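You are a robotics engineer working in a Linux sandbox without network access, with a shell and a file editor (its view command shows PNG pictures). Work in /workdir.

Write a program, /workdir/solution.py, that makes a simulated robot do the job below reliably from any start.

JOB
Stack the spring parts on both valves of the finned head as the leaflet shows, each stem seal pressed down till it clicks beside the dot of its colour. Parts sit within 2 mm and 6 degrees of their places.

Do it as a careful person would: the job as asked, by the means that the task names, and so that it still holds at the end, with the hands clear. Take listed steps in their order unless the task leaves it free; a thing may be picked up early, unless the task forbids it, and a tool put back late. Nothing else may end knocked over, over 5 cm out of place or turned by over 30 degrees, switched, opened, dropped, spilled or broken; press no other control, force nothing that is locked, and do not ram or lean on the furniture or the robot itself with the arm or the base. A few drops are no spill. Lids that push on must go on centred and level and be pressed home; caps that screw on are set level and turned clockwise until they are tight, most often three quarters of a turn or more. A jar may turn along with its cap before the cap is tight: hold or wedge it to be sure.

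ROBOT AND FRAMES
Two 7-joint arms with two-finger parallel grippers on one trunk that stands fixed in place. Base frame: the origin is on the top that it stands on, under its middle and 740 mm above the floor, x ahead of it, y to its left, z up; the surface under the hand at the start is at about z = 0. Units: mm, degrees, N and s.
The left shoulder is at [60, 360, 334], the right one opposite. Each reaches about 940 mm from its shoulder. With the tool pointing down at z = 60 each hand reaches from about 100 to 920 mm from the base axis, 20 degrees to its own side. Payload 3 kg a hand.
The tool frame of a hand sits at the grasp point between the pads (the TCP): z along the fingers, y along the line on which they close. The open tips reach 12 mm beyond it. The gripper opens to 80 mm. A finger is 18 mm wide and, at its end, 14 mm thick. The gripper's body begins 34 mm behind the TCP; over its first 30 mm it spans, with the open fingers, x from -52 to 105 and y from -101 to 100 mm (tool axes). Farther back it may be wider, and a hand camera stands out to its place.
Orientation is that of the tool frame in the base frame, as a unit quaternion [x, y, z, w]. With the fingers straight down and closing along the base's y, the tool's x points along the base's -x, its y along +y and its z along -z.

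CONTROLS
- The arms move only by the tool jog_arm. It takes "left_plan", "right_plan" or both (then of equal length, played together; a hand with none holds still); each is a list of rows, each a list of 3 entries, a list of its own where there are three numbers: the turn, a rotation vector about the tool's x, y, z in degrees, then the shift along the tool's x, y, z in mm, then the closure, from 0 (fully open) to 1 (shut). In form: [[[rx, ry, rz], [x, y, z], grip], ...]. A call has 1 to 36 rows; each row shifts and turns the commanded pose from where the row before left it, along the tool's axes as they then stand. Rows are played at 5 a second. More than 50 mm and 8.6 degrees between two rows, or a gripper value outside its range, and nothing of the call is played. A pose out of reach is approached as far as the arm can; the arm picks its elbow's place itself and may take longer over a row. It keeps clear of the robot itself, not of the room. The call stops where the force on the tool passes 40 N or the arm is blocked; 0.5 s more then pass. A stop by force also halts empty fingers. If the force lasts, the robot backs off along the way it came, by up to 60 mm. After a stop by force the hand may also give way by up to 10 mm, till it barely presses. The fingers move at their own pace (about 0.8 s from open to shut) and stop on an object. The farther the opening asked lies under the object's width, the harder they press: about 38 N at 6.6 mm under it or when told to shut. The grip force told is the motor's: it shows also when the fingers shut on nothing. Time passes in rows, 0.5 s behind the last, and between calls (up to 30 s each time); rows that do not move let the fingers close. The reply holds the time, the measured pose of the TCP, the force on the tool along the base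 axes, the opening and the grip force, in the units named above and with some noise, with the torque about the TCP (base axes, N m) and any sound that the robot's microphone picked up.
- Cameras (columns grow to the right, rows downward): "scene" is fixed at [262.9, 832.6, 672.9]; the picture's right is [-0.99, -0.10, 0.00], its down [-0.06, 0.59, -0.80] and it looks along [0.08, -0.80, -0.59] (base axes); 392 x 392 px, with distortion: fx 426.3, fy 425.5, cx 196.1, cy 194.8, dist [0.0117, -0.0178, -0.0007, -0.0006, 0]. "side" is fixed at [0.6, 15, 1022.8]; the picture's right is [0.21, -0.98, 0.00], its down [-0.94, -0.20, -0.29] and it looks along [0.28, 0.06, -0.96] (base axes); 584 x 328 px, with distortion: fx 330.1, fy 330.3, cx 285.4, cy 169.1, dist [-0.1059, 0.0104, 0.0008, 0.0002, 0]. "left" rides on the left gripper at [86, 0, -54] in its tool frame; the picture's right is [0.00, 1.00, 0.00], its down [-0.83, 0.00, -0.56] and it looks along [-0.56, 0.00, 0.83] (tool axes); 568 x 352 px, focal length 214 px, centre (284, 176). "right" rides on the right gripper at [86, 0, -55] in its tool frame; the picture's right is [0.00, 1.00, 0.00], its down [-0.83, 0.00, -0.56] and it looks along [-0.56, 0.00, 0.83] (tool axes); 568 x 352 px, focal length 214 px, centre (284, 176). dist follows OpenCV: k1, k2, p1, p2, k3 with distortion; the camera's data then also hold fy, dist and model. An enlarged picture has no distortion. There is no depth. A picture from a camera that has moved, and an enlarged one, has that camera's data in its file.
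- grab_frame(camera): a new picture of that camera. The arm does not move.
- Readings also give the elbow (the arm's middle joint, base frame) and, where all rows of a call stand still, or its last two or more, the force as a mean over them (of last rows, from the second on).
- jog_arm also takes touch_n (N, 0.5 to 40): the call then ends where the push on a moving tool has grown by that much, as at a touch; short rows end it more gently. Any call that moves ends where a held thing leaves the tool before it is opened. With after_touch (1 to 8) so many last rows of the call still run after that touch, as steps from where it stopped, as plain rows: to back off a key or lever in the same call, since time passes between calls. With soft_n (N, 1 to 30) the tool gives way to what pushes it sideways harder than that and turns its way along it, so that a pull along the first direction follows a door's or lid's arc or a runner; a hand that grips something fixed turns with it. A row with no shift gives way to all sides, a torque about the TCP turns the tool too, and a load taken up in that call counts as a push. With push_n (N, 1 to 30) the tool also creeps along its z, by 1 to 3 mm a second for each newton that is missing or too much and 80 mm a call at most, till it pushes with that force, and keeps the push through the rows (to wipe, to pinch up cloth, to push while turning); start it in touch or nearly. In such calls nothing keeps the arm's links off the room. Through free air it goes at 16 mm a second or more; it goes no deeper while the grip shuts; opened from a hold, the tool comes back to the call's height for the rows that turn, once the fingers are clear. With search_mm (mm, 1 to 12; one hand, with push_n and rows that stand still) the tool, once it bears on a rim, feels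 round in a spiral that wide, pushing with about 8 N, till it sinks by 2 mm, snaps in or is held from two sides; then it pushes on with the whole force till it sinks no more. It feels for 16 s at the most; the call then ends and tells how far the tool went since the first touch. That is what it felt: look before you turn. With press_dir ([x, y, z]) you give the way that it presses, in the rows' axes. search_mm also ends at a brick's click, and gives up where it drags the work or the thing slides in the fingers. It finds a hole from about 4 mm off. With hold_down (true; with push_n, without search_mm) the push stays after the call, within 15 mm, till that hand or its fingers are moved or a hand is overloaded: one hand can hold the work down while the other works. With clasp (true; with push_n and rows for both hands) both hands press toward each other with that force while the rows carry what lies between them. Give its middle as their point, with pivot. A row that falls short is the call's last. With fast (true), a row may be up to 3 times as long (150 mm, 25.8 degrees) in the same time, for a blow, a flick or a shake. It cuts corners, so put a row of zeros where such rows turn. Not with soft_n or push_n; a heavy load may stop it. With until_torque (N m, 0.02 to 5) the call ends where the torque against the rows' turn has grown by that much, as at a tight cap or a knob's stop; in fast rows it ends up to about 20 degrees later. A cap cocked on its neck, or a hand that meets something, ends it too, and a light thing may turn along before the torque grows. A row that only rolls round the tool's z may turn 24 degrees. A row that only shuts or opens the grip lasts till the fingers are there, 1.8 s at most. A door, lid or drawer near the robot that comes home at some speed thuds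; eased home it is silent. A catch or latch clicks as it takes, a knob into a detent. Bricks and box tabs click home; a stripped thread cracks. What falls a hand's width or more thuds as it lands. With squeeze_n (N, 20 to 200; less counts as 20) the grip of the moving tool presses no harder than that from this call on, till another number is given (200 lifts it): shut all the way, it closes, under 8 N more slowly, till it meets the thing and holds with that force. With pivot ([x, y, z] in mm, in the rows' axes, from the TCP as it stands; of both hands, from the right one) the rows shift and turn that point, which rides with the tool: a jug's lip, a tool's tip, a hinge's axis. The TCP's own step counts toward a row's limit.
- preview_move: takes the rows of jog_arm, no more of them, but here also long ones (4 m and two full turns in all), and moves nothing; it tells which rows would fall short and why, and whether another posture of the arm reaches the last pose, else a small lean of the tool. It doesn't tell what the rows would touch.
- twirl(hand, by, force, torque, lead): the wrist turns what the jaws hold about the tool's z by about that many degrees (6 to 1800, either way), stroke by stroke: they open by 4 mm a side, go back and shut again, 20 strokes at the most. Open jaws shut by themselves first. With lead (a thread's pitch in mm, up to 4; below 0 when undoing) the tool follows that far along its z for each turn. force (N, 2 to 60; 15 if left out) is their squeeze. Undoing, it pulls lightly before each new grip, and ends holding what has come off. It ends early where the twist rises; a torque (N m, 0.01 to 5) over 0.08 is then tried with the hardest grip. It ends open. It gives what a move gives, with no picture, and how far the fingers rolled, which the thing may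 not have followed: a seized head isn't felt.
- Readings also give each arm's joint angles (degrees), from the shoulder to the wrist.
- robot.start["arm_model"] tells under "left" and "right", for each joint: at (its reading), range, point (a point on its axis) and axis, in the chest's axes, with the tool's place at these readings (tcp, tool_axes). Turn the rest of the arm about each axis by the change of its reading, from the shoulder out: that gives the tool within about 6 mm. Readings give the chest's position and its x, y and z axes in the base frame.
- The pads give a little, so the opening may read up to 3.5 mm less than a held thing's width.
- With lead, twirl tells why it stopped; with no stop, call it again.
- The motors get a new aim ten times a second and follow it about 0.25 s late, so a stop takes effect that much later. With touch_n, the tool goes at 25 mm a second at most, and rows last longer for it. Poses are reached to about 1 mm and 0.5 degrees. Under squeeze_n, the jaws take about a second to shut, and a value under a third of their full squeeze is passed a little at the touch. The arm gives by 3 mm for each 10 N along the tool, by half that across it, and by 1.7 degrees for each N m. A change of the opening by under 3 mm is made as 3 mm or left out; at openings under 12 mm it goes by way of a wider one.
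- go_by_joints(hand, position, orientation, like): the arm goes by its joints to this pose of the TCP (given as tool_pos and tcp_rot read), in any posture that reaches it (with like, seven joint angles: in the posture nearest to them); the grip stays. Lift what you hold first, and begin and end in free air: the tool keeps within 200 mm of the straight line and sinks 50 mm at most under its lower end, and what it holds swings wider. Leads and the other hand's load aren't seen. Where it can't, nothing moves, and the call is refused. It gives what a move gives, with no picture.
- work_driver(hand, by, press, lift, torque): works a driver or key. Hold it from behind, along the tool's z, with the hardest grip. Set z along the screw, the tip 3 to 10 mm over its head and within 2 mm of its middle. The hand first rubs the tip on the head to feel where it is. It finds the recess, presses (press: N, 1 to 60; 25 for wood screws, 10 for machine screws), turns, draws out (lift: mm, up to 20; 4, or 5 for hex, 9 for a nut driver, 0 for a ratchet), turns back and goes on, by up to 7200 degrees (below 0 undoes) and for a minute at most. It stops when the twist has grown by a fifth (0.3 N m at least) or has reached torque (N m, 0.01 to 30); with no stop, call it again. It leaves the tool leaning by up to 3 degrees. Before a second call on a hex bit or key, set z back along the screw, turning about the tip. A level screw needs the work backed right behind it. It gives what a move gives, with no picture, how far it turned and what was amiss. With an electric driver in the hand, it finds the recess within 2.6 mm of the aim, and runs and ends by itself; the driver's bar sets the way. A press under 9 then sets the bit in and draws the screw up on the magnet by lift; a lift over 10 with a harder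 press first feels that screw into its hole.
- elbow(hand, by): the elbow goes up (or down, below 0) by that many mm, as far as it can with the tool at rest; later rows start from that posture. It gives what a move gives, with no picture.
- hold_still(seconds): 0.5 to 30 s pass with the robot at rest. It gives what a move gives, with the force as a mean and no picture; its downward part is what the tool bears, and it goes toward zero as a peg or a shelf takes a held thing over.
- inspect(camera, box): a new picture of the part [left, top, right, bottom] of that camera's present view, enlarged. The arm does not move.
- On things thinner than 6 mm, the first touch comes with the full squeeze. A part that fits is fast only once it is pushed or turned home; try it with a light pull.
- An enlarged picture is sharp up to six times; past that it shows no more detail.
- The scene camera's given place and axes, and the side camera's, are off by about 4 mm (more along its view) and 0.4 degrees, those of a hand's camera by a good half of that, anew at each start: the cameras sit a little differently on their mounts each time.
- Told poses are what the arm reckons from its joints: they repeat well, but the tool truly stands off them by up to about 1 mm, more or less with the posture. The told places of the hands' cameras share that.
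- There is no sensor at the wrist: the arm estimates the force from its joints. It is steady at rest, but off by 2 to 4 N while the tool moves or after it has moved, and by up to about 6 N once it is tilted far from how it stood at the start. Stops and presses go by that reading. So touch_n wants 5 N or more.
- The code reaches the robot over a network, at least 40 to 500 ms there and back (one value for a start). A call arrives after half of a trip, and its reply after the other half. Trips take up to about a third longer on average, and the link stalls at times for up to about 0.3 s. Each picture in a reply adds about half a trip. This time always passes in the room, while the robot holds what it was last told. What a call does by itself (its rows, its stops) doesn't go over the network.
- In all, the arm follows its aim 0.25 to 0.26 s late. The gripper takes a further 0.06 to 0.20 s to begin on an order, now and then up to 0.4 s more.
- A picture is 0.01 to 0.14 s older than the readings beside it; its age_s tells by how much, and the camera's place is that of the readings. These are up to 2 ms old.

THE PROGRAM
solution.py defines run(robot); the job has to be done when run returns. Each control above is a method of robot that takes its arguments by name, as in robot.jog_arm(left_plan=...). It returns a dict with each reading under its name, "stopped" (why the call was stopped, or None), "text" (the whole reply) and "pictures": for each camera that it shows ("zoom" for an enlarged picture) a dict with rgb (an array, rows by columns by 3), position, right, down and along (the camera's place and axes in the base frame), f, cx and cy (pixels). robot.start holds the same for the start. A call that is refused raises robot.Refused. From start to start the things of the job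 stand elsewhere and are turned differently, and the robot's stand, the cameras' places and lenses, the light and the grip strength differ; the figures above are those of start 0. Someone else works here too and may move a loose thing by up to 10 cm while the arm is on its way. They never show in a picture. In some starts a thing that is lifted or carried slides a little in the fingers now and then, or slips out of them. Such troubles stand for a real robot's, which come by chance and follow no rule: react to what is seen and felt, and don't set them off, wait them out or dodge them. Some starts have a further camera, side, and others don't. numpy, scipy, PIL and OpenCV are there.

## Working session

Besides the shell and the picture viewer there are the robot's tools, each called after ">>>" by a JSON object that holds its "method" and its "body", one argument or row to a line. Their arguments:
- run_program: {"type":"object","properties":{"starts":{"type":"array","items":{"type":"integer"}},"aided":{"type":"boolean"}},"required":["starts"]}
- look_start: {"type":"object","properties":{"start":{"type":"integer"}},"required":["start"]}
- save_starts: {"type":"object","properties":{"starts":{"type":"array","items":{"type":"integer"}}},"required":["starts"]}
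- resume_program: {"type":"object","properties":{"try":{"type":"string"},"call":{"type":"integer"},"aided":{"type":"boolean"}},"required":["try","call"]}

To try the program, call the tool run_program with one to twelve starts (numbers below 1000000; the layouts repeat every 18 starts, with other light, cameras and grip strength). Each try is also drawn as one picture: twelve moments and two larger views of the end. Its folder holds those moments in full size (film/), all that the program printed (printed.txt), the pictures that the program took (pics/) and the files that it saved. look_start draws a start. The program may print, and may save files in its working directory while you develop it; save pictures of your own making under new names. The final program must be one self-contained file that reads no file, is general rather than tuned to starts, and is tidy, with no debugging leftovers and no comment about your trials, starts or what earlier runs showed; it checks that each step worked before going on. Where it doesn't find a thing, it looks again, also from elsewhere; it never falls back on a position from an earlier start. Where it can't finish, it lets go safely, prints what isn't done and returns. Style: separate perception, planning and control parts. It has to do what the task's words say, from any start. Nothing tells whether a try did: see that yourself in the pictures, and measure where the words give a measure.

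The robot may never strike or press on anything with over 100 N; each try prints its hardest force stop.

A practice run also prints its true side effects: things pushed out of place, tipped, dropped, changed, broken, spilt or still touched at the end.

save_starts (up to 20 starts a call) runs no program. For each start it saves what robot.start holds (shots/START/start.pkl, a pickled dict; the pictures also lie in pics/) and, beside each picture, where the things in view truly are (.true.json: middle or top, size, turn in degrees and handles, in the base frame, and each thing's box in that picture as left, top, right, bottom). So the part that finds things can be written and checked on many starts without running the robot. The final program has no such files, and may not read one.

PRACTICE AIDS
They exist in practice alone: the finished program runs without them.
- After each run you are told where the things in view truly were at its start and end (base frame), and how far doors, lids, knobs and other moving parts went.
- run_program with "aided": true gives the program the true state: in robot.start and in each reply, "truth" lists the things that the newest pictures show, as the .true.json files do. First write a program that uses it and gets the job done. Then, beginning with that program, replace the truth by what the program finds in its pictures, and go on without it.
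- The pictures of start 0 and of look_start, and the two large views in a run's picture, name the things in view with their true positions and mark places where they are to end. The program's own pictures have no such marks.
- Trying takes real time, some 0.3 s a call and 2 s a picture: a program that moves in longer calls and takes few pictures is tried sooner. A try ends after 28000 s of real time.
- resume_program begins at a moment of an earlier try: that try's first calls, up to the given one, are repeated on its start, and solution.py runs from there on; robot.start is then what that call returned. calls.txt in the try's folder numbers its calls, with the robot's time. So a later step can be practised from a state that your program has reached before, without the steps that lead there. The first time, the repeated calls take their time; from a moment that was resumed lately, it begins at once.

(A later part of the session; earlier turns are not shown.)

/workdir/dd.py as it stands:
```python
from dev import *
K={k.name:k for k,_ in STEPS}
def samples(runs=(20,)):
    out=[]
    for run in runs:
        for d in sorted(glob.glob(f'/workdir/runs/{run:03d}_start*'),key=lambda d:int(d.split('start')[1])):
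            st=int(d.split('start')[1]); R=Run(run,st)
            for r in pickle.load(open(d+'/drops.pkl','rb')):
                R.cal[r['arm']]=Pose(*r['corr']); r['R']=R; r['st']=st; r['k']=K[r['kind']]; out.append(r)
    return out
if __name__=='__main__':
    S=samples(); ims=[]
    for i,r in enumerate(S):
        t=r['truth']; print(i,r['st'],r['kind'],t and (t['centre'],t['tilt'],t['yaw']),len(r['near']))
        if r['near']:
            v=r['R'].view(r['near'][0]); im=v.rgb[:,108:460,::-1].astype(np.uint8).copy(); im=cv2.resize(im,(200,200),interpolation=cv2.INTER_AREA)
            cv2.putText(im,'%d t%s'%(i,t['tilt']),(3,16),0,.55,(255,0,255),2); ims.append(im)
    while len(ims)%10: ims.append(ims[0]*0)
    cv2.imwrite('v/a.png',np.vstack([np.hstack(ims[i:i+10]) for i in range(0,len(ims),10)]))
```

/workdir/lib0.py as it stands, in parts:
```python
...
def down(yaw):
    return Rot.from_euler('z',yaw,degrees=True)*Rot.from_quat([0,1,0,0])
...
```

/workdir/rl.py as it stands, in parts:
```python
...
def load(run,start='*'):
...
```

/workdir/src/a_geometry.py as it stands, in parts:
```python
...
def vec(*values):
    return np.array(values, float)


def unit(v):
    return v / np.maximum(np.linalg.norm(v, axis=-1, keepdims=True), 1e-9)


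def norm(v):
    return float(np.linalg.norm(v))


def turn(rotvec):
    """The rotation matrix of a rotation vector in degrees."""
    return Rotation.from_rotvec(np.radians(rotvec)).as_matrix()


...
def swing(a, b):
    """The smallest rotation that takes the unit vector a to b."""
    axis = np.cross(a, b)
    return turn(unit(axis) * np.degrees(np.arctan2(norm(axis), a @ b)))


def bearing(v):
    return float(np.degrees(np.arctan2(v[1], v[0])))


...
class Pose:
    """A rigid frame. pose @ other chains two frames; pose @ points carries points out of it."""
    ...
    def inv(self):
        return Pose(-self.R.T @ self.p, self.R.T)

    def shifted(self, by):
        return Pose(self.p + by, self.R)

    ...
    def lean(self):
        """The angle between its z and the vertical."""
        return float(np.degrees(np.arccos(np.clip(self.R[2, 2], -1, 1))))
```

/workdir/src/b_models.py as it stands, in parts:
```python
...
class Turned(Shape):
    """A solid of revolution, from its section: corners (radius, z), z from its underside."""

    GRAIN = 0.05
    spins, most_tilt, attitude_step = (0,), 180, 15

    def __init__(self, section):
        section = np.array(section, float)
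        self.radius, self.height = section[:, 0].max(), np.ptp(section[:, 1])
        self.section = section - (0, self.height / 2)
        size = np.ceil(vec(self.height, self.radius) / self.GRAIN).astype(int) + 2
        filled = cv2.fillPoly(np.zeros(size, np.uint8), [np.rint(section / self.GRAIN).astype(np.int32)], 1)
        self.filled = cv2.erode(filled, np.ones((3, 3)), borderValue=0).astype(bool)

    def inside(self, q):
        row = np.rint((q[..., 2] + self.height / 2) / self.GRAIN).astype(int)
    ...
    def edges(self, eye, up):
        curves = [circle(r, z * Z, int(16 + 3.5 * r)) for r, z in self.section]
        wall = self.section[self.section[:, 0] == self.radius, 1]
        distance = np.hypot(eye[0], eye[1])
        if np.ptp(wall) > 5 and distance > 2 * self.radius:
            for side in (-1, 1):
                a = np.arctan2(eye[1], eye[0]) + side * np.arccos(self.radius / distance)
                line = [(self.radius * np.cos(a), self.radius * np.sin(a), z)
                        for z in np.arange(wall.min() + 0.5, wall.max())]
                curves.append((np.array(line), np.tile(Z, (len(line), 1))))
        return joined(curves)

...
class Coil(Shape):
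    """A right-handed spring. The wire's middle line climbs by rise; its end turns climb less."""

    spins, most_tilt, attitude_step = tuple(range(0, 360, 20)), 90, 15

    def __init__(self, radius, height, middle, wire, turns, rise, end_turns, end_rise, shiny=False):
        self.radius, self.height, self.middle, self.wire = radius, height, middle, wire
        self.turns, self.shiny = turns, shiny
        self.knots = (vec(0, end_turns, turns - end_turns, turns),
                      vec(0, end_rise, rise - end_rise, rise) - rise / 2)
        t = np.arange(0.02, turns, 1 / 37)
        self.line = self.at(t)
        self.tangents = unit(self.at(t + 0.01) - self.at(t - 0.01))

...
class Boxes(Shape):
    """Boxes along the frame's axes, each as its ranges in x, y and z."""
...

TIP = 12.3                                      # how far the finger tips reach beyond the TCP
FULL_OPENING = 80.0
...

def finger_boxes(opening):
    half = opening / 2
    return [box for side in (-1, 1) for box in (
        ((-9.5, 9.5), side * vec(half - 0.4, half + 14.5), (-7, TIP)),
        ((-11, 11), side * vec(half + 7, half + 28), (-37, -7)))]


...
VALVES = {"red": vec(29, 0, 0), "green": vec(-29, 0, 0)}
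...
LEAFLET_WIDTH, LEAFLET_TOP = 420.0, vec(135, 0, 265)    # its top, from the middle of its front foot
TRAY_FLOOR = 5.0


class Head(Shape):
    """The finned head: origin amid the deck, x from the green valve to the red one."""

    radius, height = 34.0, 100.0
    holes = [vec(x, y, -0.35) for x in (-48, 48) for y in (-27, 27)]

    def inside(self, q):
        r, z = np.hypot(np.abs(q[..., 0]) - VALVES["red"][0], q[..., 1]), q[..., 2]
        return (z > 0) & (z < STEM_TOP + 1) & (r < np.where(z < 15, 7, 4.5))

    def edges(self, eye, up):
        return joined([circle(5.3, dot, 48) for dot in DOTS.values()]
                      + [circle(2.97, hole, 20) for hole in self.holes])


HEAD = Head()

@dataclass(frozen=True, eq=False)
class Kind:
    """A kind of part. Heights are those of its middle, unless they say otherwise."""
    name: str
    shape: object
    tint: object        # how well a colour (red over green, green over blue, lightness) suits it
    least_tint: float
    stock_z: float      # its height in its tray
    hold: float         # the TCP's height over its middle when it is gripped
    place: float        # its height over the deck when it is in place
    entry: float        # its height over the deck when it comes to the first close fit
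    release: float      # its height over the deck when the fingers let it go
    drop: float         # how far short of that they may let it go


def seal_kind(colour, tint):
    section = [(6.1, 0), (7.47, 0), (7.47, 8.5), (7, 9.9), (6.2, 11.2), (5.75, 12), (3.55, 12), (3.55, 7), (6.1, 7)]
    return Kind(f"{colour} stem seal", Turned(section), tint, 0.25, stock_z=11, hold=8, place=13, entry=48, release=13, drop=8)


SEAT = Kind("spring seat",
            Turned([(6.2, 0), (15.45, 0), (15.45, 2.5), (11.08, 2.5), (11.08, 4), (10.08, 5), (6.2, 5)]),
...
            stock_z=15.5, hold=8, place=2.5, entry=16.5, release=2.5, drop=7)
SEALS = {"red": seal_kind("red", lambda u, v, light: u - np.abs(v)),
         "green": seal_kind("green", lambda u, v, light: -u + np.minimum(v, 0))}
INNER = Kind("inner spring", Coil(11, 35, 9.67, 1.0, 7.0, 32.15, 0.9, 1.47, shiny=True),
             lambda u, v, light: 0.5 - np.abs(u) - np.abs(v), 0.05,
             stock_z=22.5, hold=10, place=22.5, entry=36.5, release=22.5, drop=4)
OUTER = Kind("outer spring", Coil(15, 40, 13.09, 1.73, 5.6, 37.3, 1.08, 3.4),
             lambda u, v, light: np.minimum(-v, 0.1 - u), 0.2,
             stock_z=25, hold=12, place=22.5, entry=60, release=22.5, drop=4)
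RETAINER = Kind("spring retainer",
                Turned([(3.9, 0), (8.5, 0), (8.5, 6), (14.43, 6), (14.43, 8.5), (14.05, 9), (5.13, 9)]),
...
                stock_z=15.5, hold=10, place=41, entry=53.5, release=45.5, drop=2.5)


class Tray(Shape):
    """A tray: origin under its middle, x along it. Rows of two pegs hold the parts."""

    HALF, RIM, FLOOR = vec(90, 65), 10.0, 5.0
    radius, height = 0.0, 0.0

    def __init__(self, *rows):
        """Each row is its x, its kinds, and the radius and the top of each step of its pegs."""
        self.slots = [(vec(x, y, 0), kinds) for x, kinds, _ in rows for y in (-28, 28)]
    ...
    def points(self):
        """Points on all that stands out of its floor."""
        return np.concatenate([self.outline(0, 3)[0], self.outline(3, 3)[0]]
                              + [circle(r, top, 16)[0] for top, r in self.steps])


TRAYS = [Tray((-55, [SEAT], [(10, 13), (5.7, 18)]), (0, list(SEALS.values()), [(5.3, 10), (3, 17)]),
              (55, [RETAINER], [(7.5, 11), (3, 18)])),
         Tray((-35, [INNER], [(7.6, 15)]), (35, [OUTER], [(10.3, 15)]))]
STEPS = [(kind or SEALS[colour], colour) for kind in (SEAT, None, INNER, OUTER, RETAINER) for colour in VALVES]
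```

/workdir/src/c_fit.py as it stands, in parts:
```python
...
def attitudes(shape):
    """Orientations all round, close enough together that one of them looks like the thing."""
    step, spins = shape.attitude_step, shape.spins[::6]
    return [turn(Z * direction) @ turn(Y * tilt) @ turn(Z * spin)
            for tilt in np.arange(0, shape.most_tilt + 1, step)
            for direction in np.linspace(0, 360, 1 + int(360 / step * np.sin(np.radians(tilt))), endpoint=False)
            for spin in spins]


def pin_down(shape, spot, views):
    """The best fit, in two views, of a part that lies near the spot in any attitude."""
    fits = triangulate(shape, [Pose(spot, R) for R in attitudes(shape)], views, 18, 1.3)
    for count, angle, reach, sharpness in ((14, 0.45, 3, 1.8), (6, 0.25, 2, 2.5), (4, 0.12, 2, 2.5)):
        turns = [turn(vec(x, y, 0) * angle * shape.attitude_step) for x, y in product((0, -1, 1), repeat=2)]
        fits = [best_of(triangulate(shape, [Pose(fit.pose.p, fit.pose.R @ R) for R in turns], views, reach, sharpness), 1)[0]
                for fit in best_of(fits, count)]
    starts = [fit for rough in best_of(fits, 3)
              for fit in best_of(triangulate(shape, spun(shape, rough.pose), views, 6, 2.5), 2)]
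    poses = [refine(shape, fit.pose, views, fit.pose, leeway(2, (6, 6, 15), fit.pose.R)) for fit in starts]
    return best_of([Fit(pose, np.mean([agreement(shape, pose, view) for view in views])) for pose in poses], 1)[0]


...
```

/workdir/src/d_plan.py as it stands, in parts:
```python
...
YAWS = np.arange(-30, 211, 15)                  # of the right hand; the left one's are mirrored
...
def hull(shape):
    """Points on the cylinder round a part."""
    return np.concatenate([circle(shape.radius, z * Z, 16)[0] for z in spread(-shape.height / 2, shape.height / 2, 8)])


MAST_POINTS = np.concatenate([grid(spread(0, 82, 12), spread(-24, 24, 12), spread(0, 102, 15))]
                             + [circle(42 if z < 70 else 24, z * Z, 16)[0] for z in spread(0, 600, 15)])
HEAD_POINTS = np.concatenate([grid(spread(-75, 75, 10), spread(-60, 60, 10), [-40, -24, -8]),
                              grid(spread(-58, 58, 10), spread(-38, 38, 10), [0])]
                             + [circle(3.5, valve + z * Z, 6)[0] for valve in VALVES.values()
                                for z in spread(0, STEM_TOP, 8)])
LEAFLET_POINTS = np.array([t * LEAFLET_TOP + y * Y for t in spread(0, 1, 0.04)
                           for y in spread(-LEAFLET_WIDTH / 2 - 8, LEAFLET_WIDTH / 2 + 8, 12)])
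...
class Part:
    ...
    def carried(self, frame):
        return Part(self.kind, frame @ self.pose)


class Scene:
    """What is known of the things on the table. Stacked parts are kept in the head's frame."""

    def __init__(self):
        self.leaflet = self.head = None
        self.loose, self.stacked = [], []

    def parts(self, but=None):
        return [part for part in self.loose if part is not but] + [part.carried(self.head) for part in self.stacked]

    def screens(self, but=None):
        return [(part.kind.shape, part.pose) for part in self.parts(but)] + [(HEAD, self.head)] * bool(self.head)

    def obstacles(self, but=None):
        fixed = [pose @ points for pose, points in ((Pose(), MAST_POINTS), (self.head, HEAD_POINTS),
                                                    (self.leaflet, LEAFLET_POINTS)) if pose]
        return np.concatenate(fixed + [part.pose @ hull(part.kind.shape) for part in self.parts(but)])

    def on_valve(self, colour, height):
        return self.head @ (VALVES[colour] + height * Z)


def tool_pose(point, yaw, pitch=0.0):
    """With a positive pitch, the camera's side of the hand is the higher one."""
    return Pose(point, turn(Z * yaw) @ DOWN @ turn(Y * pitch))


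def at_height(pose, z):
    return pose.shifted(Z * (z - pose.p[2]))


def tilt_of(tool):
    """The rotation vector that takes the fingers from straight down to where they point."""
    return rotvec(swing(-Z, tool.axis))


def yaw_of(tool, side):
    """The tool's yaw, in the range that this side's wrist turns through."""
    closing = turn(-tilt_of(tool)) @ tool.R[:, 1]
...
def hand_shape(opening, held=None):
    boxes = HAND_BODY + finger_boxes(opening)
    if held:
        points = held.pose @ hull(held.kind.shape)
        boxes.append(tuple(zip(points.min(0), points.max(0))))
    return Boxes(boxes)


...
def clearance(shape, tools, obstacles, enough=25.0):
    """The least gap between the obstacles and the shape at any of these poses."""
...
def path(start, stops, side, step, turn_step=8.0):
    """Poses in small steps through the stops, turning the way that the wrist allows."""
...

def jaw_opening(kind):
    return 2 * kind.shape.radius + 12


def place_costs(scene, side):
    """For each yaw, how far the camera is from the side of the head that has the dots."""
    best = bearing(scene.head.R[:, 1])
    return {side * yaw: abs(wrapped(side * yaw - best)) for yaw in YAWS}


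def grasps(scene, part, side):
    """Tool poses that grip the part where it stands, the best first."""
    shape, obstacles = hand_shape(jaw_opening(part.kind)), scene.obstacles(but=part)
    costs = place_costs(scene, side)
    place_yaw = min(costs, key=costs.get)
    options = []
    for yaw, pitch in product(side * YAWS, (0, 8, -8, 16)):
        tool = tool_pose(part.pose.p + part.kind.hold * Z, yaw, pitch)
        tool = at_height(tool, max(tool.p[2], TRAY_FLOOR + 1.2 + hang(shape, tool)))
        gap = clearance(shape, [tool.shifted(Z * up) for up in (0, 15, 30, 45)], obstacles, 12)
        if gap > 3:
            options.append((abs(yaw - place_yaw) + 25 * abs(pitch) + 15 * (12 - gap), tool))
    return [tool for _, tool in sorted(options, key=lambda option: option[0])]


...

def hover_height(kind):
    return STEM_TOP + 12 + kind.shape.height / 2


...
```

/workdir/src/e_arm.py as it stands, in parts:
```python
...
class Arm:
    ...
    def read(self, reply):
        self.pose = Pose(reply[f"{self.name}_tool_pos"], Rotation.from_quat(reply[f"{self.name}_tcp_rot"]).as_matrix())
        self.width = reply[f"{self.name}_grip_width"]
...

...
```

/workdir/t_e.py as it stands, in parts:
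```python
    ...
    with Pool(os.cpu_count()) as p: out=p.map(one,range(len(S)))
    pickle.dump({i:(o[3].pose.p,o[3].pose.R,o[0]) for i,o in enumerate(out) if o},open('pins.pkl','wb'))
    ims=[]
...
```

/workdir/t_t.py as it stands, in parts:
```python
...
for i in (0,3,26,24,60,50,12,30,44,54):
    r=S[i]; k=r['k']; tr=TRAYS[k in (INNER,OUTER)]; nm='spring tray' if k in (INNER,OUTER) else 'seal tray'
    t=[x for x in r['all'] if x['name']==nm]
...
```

```bash
cd /workdir && python - <<'E'
def sub(f,a,b,n=1):
    s=open(f).read(); assert s.count(a)>=1,(f,a); open(f,'w').write(s.replace(a,b,n))
A,B,C,D,E,F='src/a_geometry.py src/b_models.py src/c_fit.py src/d_plan.py src/e_arm.py src/f_job.py'.split()
sub(A,'''def bearing(v):''','''def angle_between(a, b):
    return float(np.degrees(np.arccos(np.clip(a @ b, -1, 1))))


def bearing(v):''')
sub(A,'''        return float(np.degrees(np.arccos(np.clip(self.R[2, 2], -1, 1))))
''','''        return angle_between(self.axis, Z)

    def flipped(self):
        return Pose(self.p, self.R * (1, -1, -1))
''')
s=open(B).read()
a=s.index("@dataclass(frozen=True, eq=False)"); b=s.index("class Tray(")
s=s[:a]+'''@dataclass(frozen=True, eq=False)
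class Kind:
    """A kind of part. Heights are those of its middle."""
    name: str
    shape: object
    tint: object        # how well a colour (red over green, green over blue, lightness) suits it
    least_tint: float
    stock_z: float      # its height in its tray
    hold: float         # how far over its middle the TCP grips it
    bite: float         # the least length of its wall that the pads need
    share: float        # how far up from its middle the fingers may reach when they pass it on
    take: float         # how far over its middle the other hand's TCP then grips it
    entry: float        # its height over the deck when it comes to the first close fit
    release: float      # its height over the deck when the fingers let it go
    drop: float         # how far short of that they may let it go
    place: float        # its height over the deck when it is in place
    slack: float = 1.8  # how far from that height it may seem to be


def seal_kind(colour, tint):
    section = [(6.1, 0), (7.47, 0), (7.47, 8.5), (7, 9.9), (6.2, 11.2), (5.75, 12), (3.55, 12), (3.55, 7), (6.1, 7)]
    return Kind(f"{colour} stem seal", Turned(section), tint, 0.25, stock_z=11, hold=8, bite=3.5, share=-1.2,
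                take=11.6, entry=48, release=13, drop=8, place=13)


SEAT = Kind("spring seat",
            Turned([(6.2, 0), (15.45, 0), (15.45, 2.5), (11.08, 2.5), (11.08, 4), (10.08, 5), (6.2, 5)]),
            lambda u, v, light: np.minimum(v - u, 0.3) + np.minimum(light + 0.1, 0), -0.1,
            stock_z=15.5, hold=8, bite=1.5, share=4, take=8, entry=16.5, release=2.5, drop=7, place=2.5)
SEALS = {"red": seal_kind("red", lambda u, v, light: u - np.abs(v)),
         "green": seal_kind("green", lambda u, v, light: -u + np.minimum(v, 0))}
INNER = Kind("inner spring", Coil(11, 35, 9.67, 1.0, 7.0, 32.15, 0.9, 1.47, shiny=True),
             lambda u, v, light: 0.5 - np.abs(u) - np.abs(v), 0.05,
             stock_z=22.5, hold=10, bite=10, share=-4, take=13, entry=36.5, release=22.5, drop=4, place=22.5,
             slack=4.5)
OUTER = Kind("outer spring", Coil(15, 40, 13.09, 1.73, 5.6, 37.3, 1.08, 3.4),
             lambda u, v, light: np.minimum(-v, 0.1 - u), 0.2,
             stock_z=25, hold=12, bite=10, share=-4, take=13, entry=60, release=22.5, drop=4, place=22.5)
RETAINER = Kind("spring retainer",
                Turned([(3.9, 0), (8.5, 0), (8.5, 6), (14.43, 6), (14.43, 8.5), (14.05, 9), (5.13, 9)]),
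                lambda u, v, light: -0.5 * light - np.abs(u + 0.1) - np.abs(v + 0.05), -0.25,
                stock_z=15.5, hold=10, bite=1.5, share=7, take=10, entry=53.5, release=45.5, drop=2.5, place=41)


'''+s[b:]
open(B,'w').write(s)
sub(B,'''        self.filled = cv2.erode(filled, np.ones((3, 3)), borderValue=0).astype(bool)
''','''        self.filled = cv2.erode(filled, np.ones((3, 3)), borderValue=0).astype(bool)
        self.wall = np.sort(self.section[self.section[:, 0] == self.radius, 1])
''')
sub(B,'''        wall = self.section[self.section[:, 0] == self.radius, 1]
''','')
sub(B,"if np.ptp(wall) > 5 and","if np.ptp(self.wall) > 5 and")
sub(B,"np.arange(wall.min() + 0.5, wall.max())","np.arange(self.wall[0] + 0.5, self.wall[1])")
sub(B,"        self.turns, self.shiny = turns, shiny\n","        self.turns, self.shiny, self.wall = turns, shiny, vec(-height / 2, height / 2)\n")
sub(B,'''def finger_boxes(opening):
    half = opening / 2
    return [box for side in (-1, 1) for box in (
        ((-9.5, 9.5), side * vec(half - 0.4, half + 14.5), (-7, TIP)),
        ((-11, 11), side * vec(half + 7, half + 28), (-37, -7)))]
''','''def finger_boxes(opening, travel=0.0):
    """The room that the fingers take up as each shuts by that travel."""
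    half = opening / 2
    return [box for side in (-1, 1) for box in (
        ((-PAD - 0.3, PAD + 0.3), side * vec(half - travel - 0.4, half + 14.5), (-7, TIP + 0.3)),
        ((-11, 11), side * vec(half - travel + 7, half + 28), (-37, -7)))]
''')
sub(B,"TIP = 12.3                                      # how far the finger tips reach beyond the TCP","TIP, PAD = 12.0, 9.0                            # the fingers' reach beyond the TCP, and half their width")
sub(B,"TRAY_FLOOR = 5.0\n","")

s=open(D).read()
a=s.index("class Scene:"); b=s.index("def tool_pose(")
s=s[:a]+'''class Scene:
    """What is known of the things on the table. Stacked parts are kept in the head's frame."""

    def __init__(self):
        self.leaflet = self.head = None
        self.trays = {}                         # the pose of each
        self.loose, self.stacked = [], []
        self.astray = set()                     # kinds of which a part may not be on its peg
        self.felt = []                          # points where the fingers met something

    def parts(self, but=None):
        return [part for part in self.loose if part is not but] + [part.carried(self.head) for part in self.stacked]

    def screens(self, but=None):
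        return [(part.kind.shape, part.pose) for part in self.parts(but)] + [(HEAD, self.head)] * bool(self.head)

    def obstacles(self, but=None):
        fixed = [(Pose(), MAST_POINTS), (self.head, HEAD_POINTS), (self.leaflet, LEAFLET_POINTS)]
        return np.concatenate([pose @ points for pose, points in fixed if pose]
                              + [pose @ tray.points() for tray, pose in self.trays.items()]
                              + [part.pose @ hull(part.kind.shape) for part in self.parts(but)] + self.felt)

    def ground(self, points):
        """The height of the table or the tray's floor under each point."""
        height = np.zeros(len(points))
        for tray, pose in self.trays.items():
            height[np.all(np.abs((pose.inv() @ points)[:, :2]) < tray.HALF, 1)] = tray.FLOOR
        return height

    def on_valve(self, colour, height):
        return self.head @ (VALVES[colour] + height * Z)

    def is_home(self, part, colour):
        off = part.pose.p - self.on_valve(colour, part.kind.place)
        return norm(off[:2]) < 1.8 and abs(off[2]) < part.kind.slack and part.pose.lean < 5.5


'''+s[b:]
a=s.index("def jaw_opening"); b=s.index("def place_costs")
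s=s[:a]+s[b:]
a=s.index("def grasps("); b=s.index("def hover_height")
s=s[:a]+'''def slant(held):
    """How far the held part is turned from upright in a hand that points down."""
    return 180 - held.pose.lean


def bite(held):
    """The length of the part's wall that lies between the pads."""
    wall = held.pose @ np.outer(np.arange(*held.kind.shape.wall, 0.25), Z)
    deepest = TIP - 0.3 - 3 * abs(held.pose.axis[0])
    return 0.25 * np.sum((np.abs(wall[:, 0]) < PAD) & (wall[:, 2] < deepest) & (wall[:, 2] > -7))


def finger_reach(held):
    """How far up the held part, from its middle, the fingers reach."""
    axis = held.pose.axis
    return PAD * abs(axis[0]) + TIP * max(axis[2], 0) - held.pose.p @ axis


def is_stackable(held):
    return slant(held) < 17


def is_passable(held):
    """Whether the other hand can take the part from this one the right way up."""
    disc = np.ptp(held.kind.shape.wall) < 5
    lying = abs(slant(held) - 90) < 13 and held.pose.axis[0] < 0 and not disc
    return (lying or slant(held) > 160) and finger_reach(held) < held.kind.share + 0.3


@dataclass
class Grasp:
    tool: Pose
    opening: float
    held: Part                                  # in the tool's frame

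    @property
    def lead_in(self):
        """The stops from where the camera has a last look at the part."""
        near = self.tool.shifted(-15 * self.tool.axis)
        return [near.shifted(Z * 30), near, self.tool]


def grip_attitudes(pose, side):
    """Yaws and orientations of the tool that have the pads on opposite sides of the part's wall."""
    for yaw in side * YAWS:
        level = tool_pose(pose.p, yaw).R
        askew = level[:, 1] @ pose.axis
        closing = unit(level[:, 1] - askew * pose.axis)
        if abs(askew) < 0.14 + 0.2 * pose.axis[2] ** 2:
            for pitch in (0, 8, -8, 16, -16, 24, -24, 32):
                yield yaw, swing(level[:, 1], closing) @ level @ turn(Y * pitch)


def holds(kind, attitude):
    """The ways to hold a part that is turned like this in the hand, each with a cost."""
    centred = [Part(kind, Pose(Z * (kind.hold * abs(attitude[2, 2]) + back), attitude)) for back in (0, 2, 4, 7)]
    if is_stackable(centred[0]):
        return [(20 * slant(held) + 25 * rank, held) for rank, held in enumerate(centred)]
    shared = [held.carried(Pose(held.pose.axis * (finger_reach(held) - kind.share))) for held in centred]
    askew = min(abs(slant(centred[0]) - 90), 180 - slant(centred[0]))
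    return ([(700 + 20 * askew + 10 * rank, held) for rank, held in enumerate(shared) if is_passable(held)]
            + [(1400 + 10 * rank, held) for rank, held in enumerate(centred)])


def grasps(scene, part, side):
    """Grasps of the part where it lies, the best first."""
    kind, width = part.kind, 2 * part.kind.shape.radius
    obstacles = scene.obstacles(but=part)
    obstacles = obstacles[np.linalg.norm(obstacles - part.pose.p, axis=1) < 330]
    costs = place_costs(scene, side)
    place_yaw = min(costs, key=costs.get)
    options = []
    for yaw, R in grip_attitudes(part.pose, side):
        pose, up = part.pose, -R[:, 2] if abs(R[:, 2] @ part.pose.axis) > 0.25 else -R[:, 0]
        if kind.shape.reversible and pose.axis @ up < 0:
            pose = pose.flipped()
        found = []
        for (cost, held), travel in product(holds(kind, R.T @ pose.R), (6, 3)):
            shape, tool = hand_shape(width + 2 * travel), pose @ held.pose.inv()
            corners = tool @ shape.corners
            tool = tool.shifted(-tool.axis * max((scene.ground(corners) + 0.1 - corners[:, 2]).max() / -R[2, 2], 0))
            grasp = Grasp(tool, width + 2 * travel, Part(kind, tool.inv() @ pose))
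            if bite(grasp.held) >= kind.bite and not any(least < cost + 100 * (travel < 6) for least, _ in found):
                gap = clearance(shape, path(tool, grasp.lead_in[1::-1], side, 15) + [tool], obstacles, 12)
                if gap > 1.2 and clearance(Boxes(finger_boxes(grasp.opening, travel - 1.5)), [tool], obstacles, 1) > 0:
                    found.append((cost + 100 * (travel < 6) + 15 * (12 - gap), grasp))
        if found:
            cost, grasp = min(found, key=lambda option: option[0])
            options.append((cost + abs(yaw - place_yaw) + 5 * norm(tilt_of(grasp.tool)), grasp))
    return [grasp for _, grasp in sorted(options, key=lambda option: option[0])]


def holding_like(held, point, attitude, axis):
    """The tool pose near that attitude that has the held part's middle at the point, and along the axis."""
    R = swing(attitude @ held.pose.axis, axis) @ attitude
    return Pose(point - R @ held.pose.p, R)


def holding_at(held, point, yaw):
    return holding_like(held, point, tool_pose(point, yaw).R, Z)


'''+s[b:]
open(D,'w').write(s)
sub(B,"    spins, most_tilt, attitude_step = (0,), 180, 15\n","    spins, reversible = (0,), False\n")
sub(B,"    spins, most_tilt, attitude_step = tuple(range(0, 360, 20)), 90, 15\n","    spins, reversible = tuple(range(0, 360, 20)), True\n")
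sub(C,'''    step, spins = shape.attitude_step, shape.spins[::6]
    return [turn(Z * direction) @ turn(Y * tilt) @ turn(Z * spin)
            for tilt in np.arange(0, shape.most_tilt + 1, step)
            for direction in np.linspace(0, 360, 1 + int(360 / step * np.sin(np.radians(tilt))), endpoint=False)
            for spin in spins]
''','''    return [turn(Z * direction) @ turn(Y * tilt) @ turn(Z * spin)
            for tilt in range(0, 91 if shape.reversible else 181, 15)
            for direction in np.linspace(0, 360, 1 + int(24 * np.sin(np.radians(tilt))), endpoint=False)
            for spin in shape.spins[::6]]
''')
sub(C,"((14, 0.45, 3, 1.8), (6, 0.25, 2, 2.5), (4, 0.12, 2, 2.5))","((14, 7, 3, 1.8), (6, 4, 2, 2.5), (4, 2, 2, 2.5))")
sub(C,"angle * shape.attitude_step)","angle)")
E
cat > t_g.py <<'E'
from dd import *
import time
S=samples(); pins=pickle.load(open('pins.pkl','rb'))
def scene_of(r,i):
    sc=Scene(); sc.head=Pose(*r['head']); sc.leaflet=Pose(*r['leaflet']); k=r['k']
    h=[x for x in r['all'] if x['name']=='finned head']
    if h and norm(np.array(h[0]['centre'])[:2]-sc.head.p[:2])>5: sc.head=Pose((*h[0]['centre'][:2],58),turn(Z*h[0]['yaw']))
    order=[kk for kk,_ in STEPS]
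    sc.loose=[Part(K[n],Pose(p,R)) for n,p,R in r['loose'] if order.index(K[n])>=order.index(k)]
    for tr,nm,f in ((TRAYS[0],'seal tray',180),(TRAYS[1],'spring tray',0)):
        t=[x for q in S if q['st']==r['st'] for x in q['all'] if x['name']==nm]
        if t: sc.trays[tr]=Pose((*t[0]['centre'][:2],0),turn(Z*(t[0]['yaw']+f)))
    part=Part(k,Pose(*pins[i][:2])); sc.loose.append(part); return sc,part
if __name__=='__main__':
  for i,r in enumerate(S):
    if i not in pins: continue
    sc,part=scene_of(r,i); t=time.time(); o=[]
    for side in ((1,-1) if r['arm']=='right' else (-1,1)):
        g=grasps(sc,part,side)
        o.append('NONE' if not g else '%2d %s th%3.0f lean%2.0f op%d'%(len(g),'stack' if is_stackable(g[0].held) else 'pass ' if is_passable(g[0].held) else 'down ',slant(g[0].held),norm(tilt_of(g[0].tool)),g[0].opening-2*part.kind.shape.radius+.1))
    print(i,r['kind'][-8:],'%3d'%part.pose.lean,' | '.join(o),'%.1fs'%(time.time()-t))
E
python t_g.py | awk '{printf "%-92s", $0; if (NR%2==0) print ""}'
```

```text
0 ing seat  19 NONE | NONE 0.3s                                                             1 tem seal   0 54 stack th  0 lean 0 op12 | 53 stack th  0 lean 0 op12 1.5s                 
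3 tem seal   0 31 stack th  0 lean 0 op12 | 31 stack th  0 lean 0 op12 1.3s                 4 retainer  22 39 stack th  2 lean24 op12 | 38 stack th  2 lean24 op12 0.5s                 
5 retainer   0 131 stack th  0 lean 0 op12 | 131 stack th  0 lean 0 op12 1.4s               6 ing seat  31  9 down  th 31 lean 3 op12 |  9 stack th 15 lean16 op6 0.3s                  
7 ing seat   0 NONE | NONE 0.2s                                                             8 tem seal 176 44 pass  th178 lean 2 op12 | 44 pass  th178 lean 2 op12 2.4s                 
9 retainer  20 32 stack th  4 lean18 op12 | 31 stack th  3 lean18 op12 0.4s                 10 r spring  90  6 pass  th 89 lean 0 op12 |  7 pass  th 83 lean 8 op12 0.1s                
11 r spring  90  2 down  th 57 lean32 op12 |  2 pass  th 91 lean 0 op12 0.2s                12 r spring  89  8 pass  th 90 lean 0 op12 |  8 pass  th 90 lean 0 op12 0.1s                
13 ing seat 157 NONE |  1 down  th158 lean 1 op12 0.8s                                      14 tem seal   2 88 stack th  0 lean 2 op12 | 91 stack th  2 lean 2 op12 0.8s                
15 retainer  48  8 stack th 16 lean32 op12 |  8 down  th 48 lean 3 op12 0.2s                16 retainer  24 22 stack th  0 lean24 op12 | 21 stack th  1 lean25 op12 0.3s                
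17 tem seal  46 14 down  th 46 lean 3 op12 | 16 stack th 14 lean32 op12 0.1s                18 ing seat  33  9 down  th 31 lean11 op12 |  9 stack th 17 lean17 op12 0.4s                
19 r spring   0 131 stack th  1 lean 0 op12 | 134 stack th  1 lean 0 op12 1.1s              20 r spring   1 124 stack th  2 lean 1 op12 | 131 stack th  2 lean 1 op12 1.2s              
22 tem seal  27 NONE | NONE 0.4s                                                            23 retainer   0 122 stack th  0 lean 0 op12 | 122 stack th  0 lean 0 op12 1.4s              
24 tem seal 113 NONE | NONE 0.3s                                                            25 ing seat   0 58 stack th  0 lean 0 op12 | 62 stack th  0 lean 0 op12 1.1s                
26 ing seat  33  8 down  th 32 lean 8 op12 | 13 stack th  8 lean25 op12 0.3s                27 r spring  83  3 pass  th 89 lean 8 op12 |  6 down  th 83 lean 0 op12 0.2s                
28 r spring  91 NONE | NONE 0.4s                                                            29 r spring  90  3 pass  th 90 lean 0 op12 |  2 down  th 66 lean24 op12 0.1s                
30 r spring  89 NONE | NONE 0.1s                                                            31 tem seal  27 NONE | NONE 0.4s                                                            
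32 retainer  36 19 stack th 13 lean24 op12 | 21 stack th  4 lean33 op12 0.3s                33 tem seal  15 72 stack th  1 lean17 op12 | 76 stack th  5 lean12 op12 0.7s                
34 retainer   8 51 stack th  0 lean 9 op12 | 53 stack th  0 lean 9 op12 1.1s                35 ing seat  34  7 down  th 34 lean 2 op12 | 14 stack th  2 lean32 op6 0.2s                 
36 r spring   0 125 stack th  0 lean 0 op12 | 127 stack th  0 lean 0 op12 1.3s              37 r spring   0 136 stack th  0 lean 0 op12 | 136 stack th  0 lean 0 op12 0.8s              
38 ing seat  32  1 down  th 41 lean 8 op6 |  2 down  th 33 lean 0 op12 0.2s                 39 ing seat  10 87 stack th  0 lean10 op12 | 89 stack th  0 lean10 op12 0.9s                
40 tem seal  17 79 stack th  0 lean18 op12 | 79 stack th  0 lean18 op12 0.7s                41 tem seal 115 NONE | NONE 0.3s                                                            
42 retainer  12 17 stack th  3 lean 9 op12 | 17 stack th  3 lean 9 op12 1.3s                43 r spring   0  6 stack th  0 lean 0 op12 |  8 stack th  0 lean 0 op12 2.6s                
44 r spring   0 11 stack th  0 lean 0 op12 | 13 stack th  0 lean 0 op12 2.1s                45 r spring  80 13 pass  th 92 lean 8 op12 | 13 pass  th 92 lean 8 op12 0.3s                
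46 r spring   0 132 stack th  0 lean 0 op12 | 132 stack th  0 lean 0 op12 1.0s              47 tem seal  88 NONE | NONE 0.2s                                                            
48 tem seal   0 85 stack th  1 lean 0 op12 | 85 stack th  1 lean 0 op12 0.8s                49 retainer   0 127 stack th  0 lean 0 op12 | 127 stack th  0 lean 0 op12 1.4s              
50 retainer   2 33 stack th  2 lean 0 op12 | 33 stack th  2 lean 0 op12 1.1s                51 ing seat  11 84 stack th  1 lean11 op12 | 86 stack th  1 lean11 op12 0.7s                
52 ing seat  17 NONE | NONE 0.2s                                                            54 r spring  89  2 pass  th 90 lean 0 op12 | NONE 0.2s                                      
55 r spring  89 NONE | NONE 0.4s                                                            56 r spring   0 136 stack th  0 lean 0 op12 | 136 stack th  0 lean 0 op12 0.9s              
57 ing seat   0 NONE | NONE 0.2s                                                            58 tem seal   1  1 stack th  9 lean 8 op12 |  1 stack th  9 lean 8 op12 1.4s                
59 tem seal   0  4 stack th 16 lean16 op12 |  4 stack th 16 lean16 op12 1.6s                60 retainer  39 NONE | NONE 0.6s                                                            
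61 ing seat   9 56 stack th  1 lean10 op12 | 56 stack th  1 lean10 op12 1.1s                62 retainer   0 48 stack th  0 lean 0 op12 | 48 stack th  0 lean 0 op12 1.2s                
```

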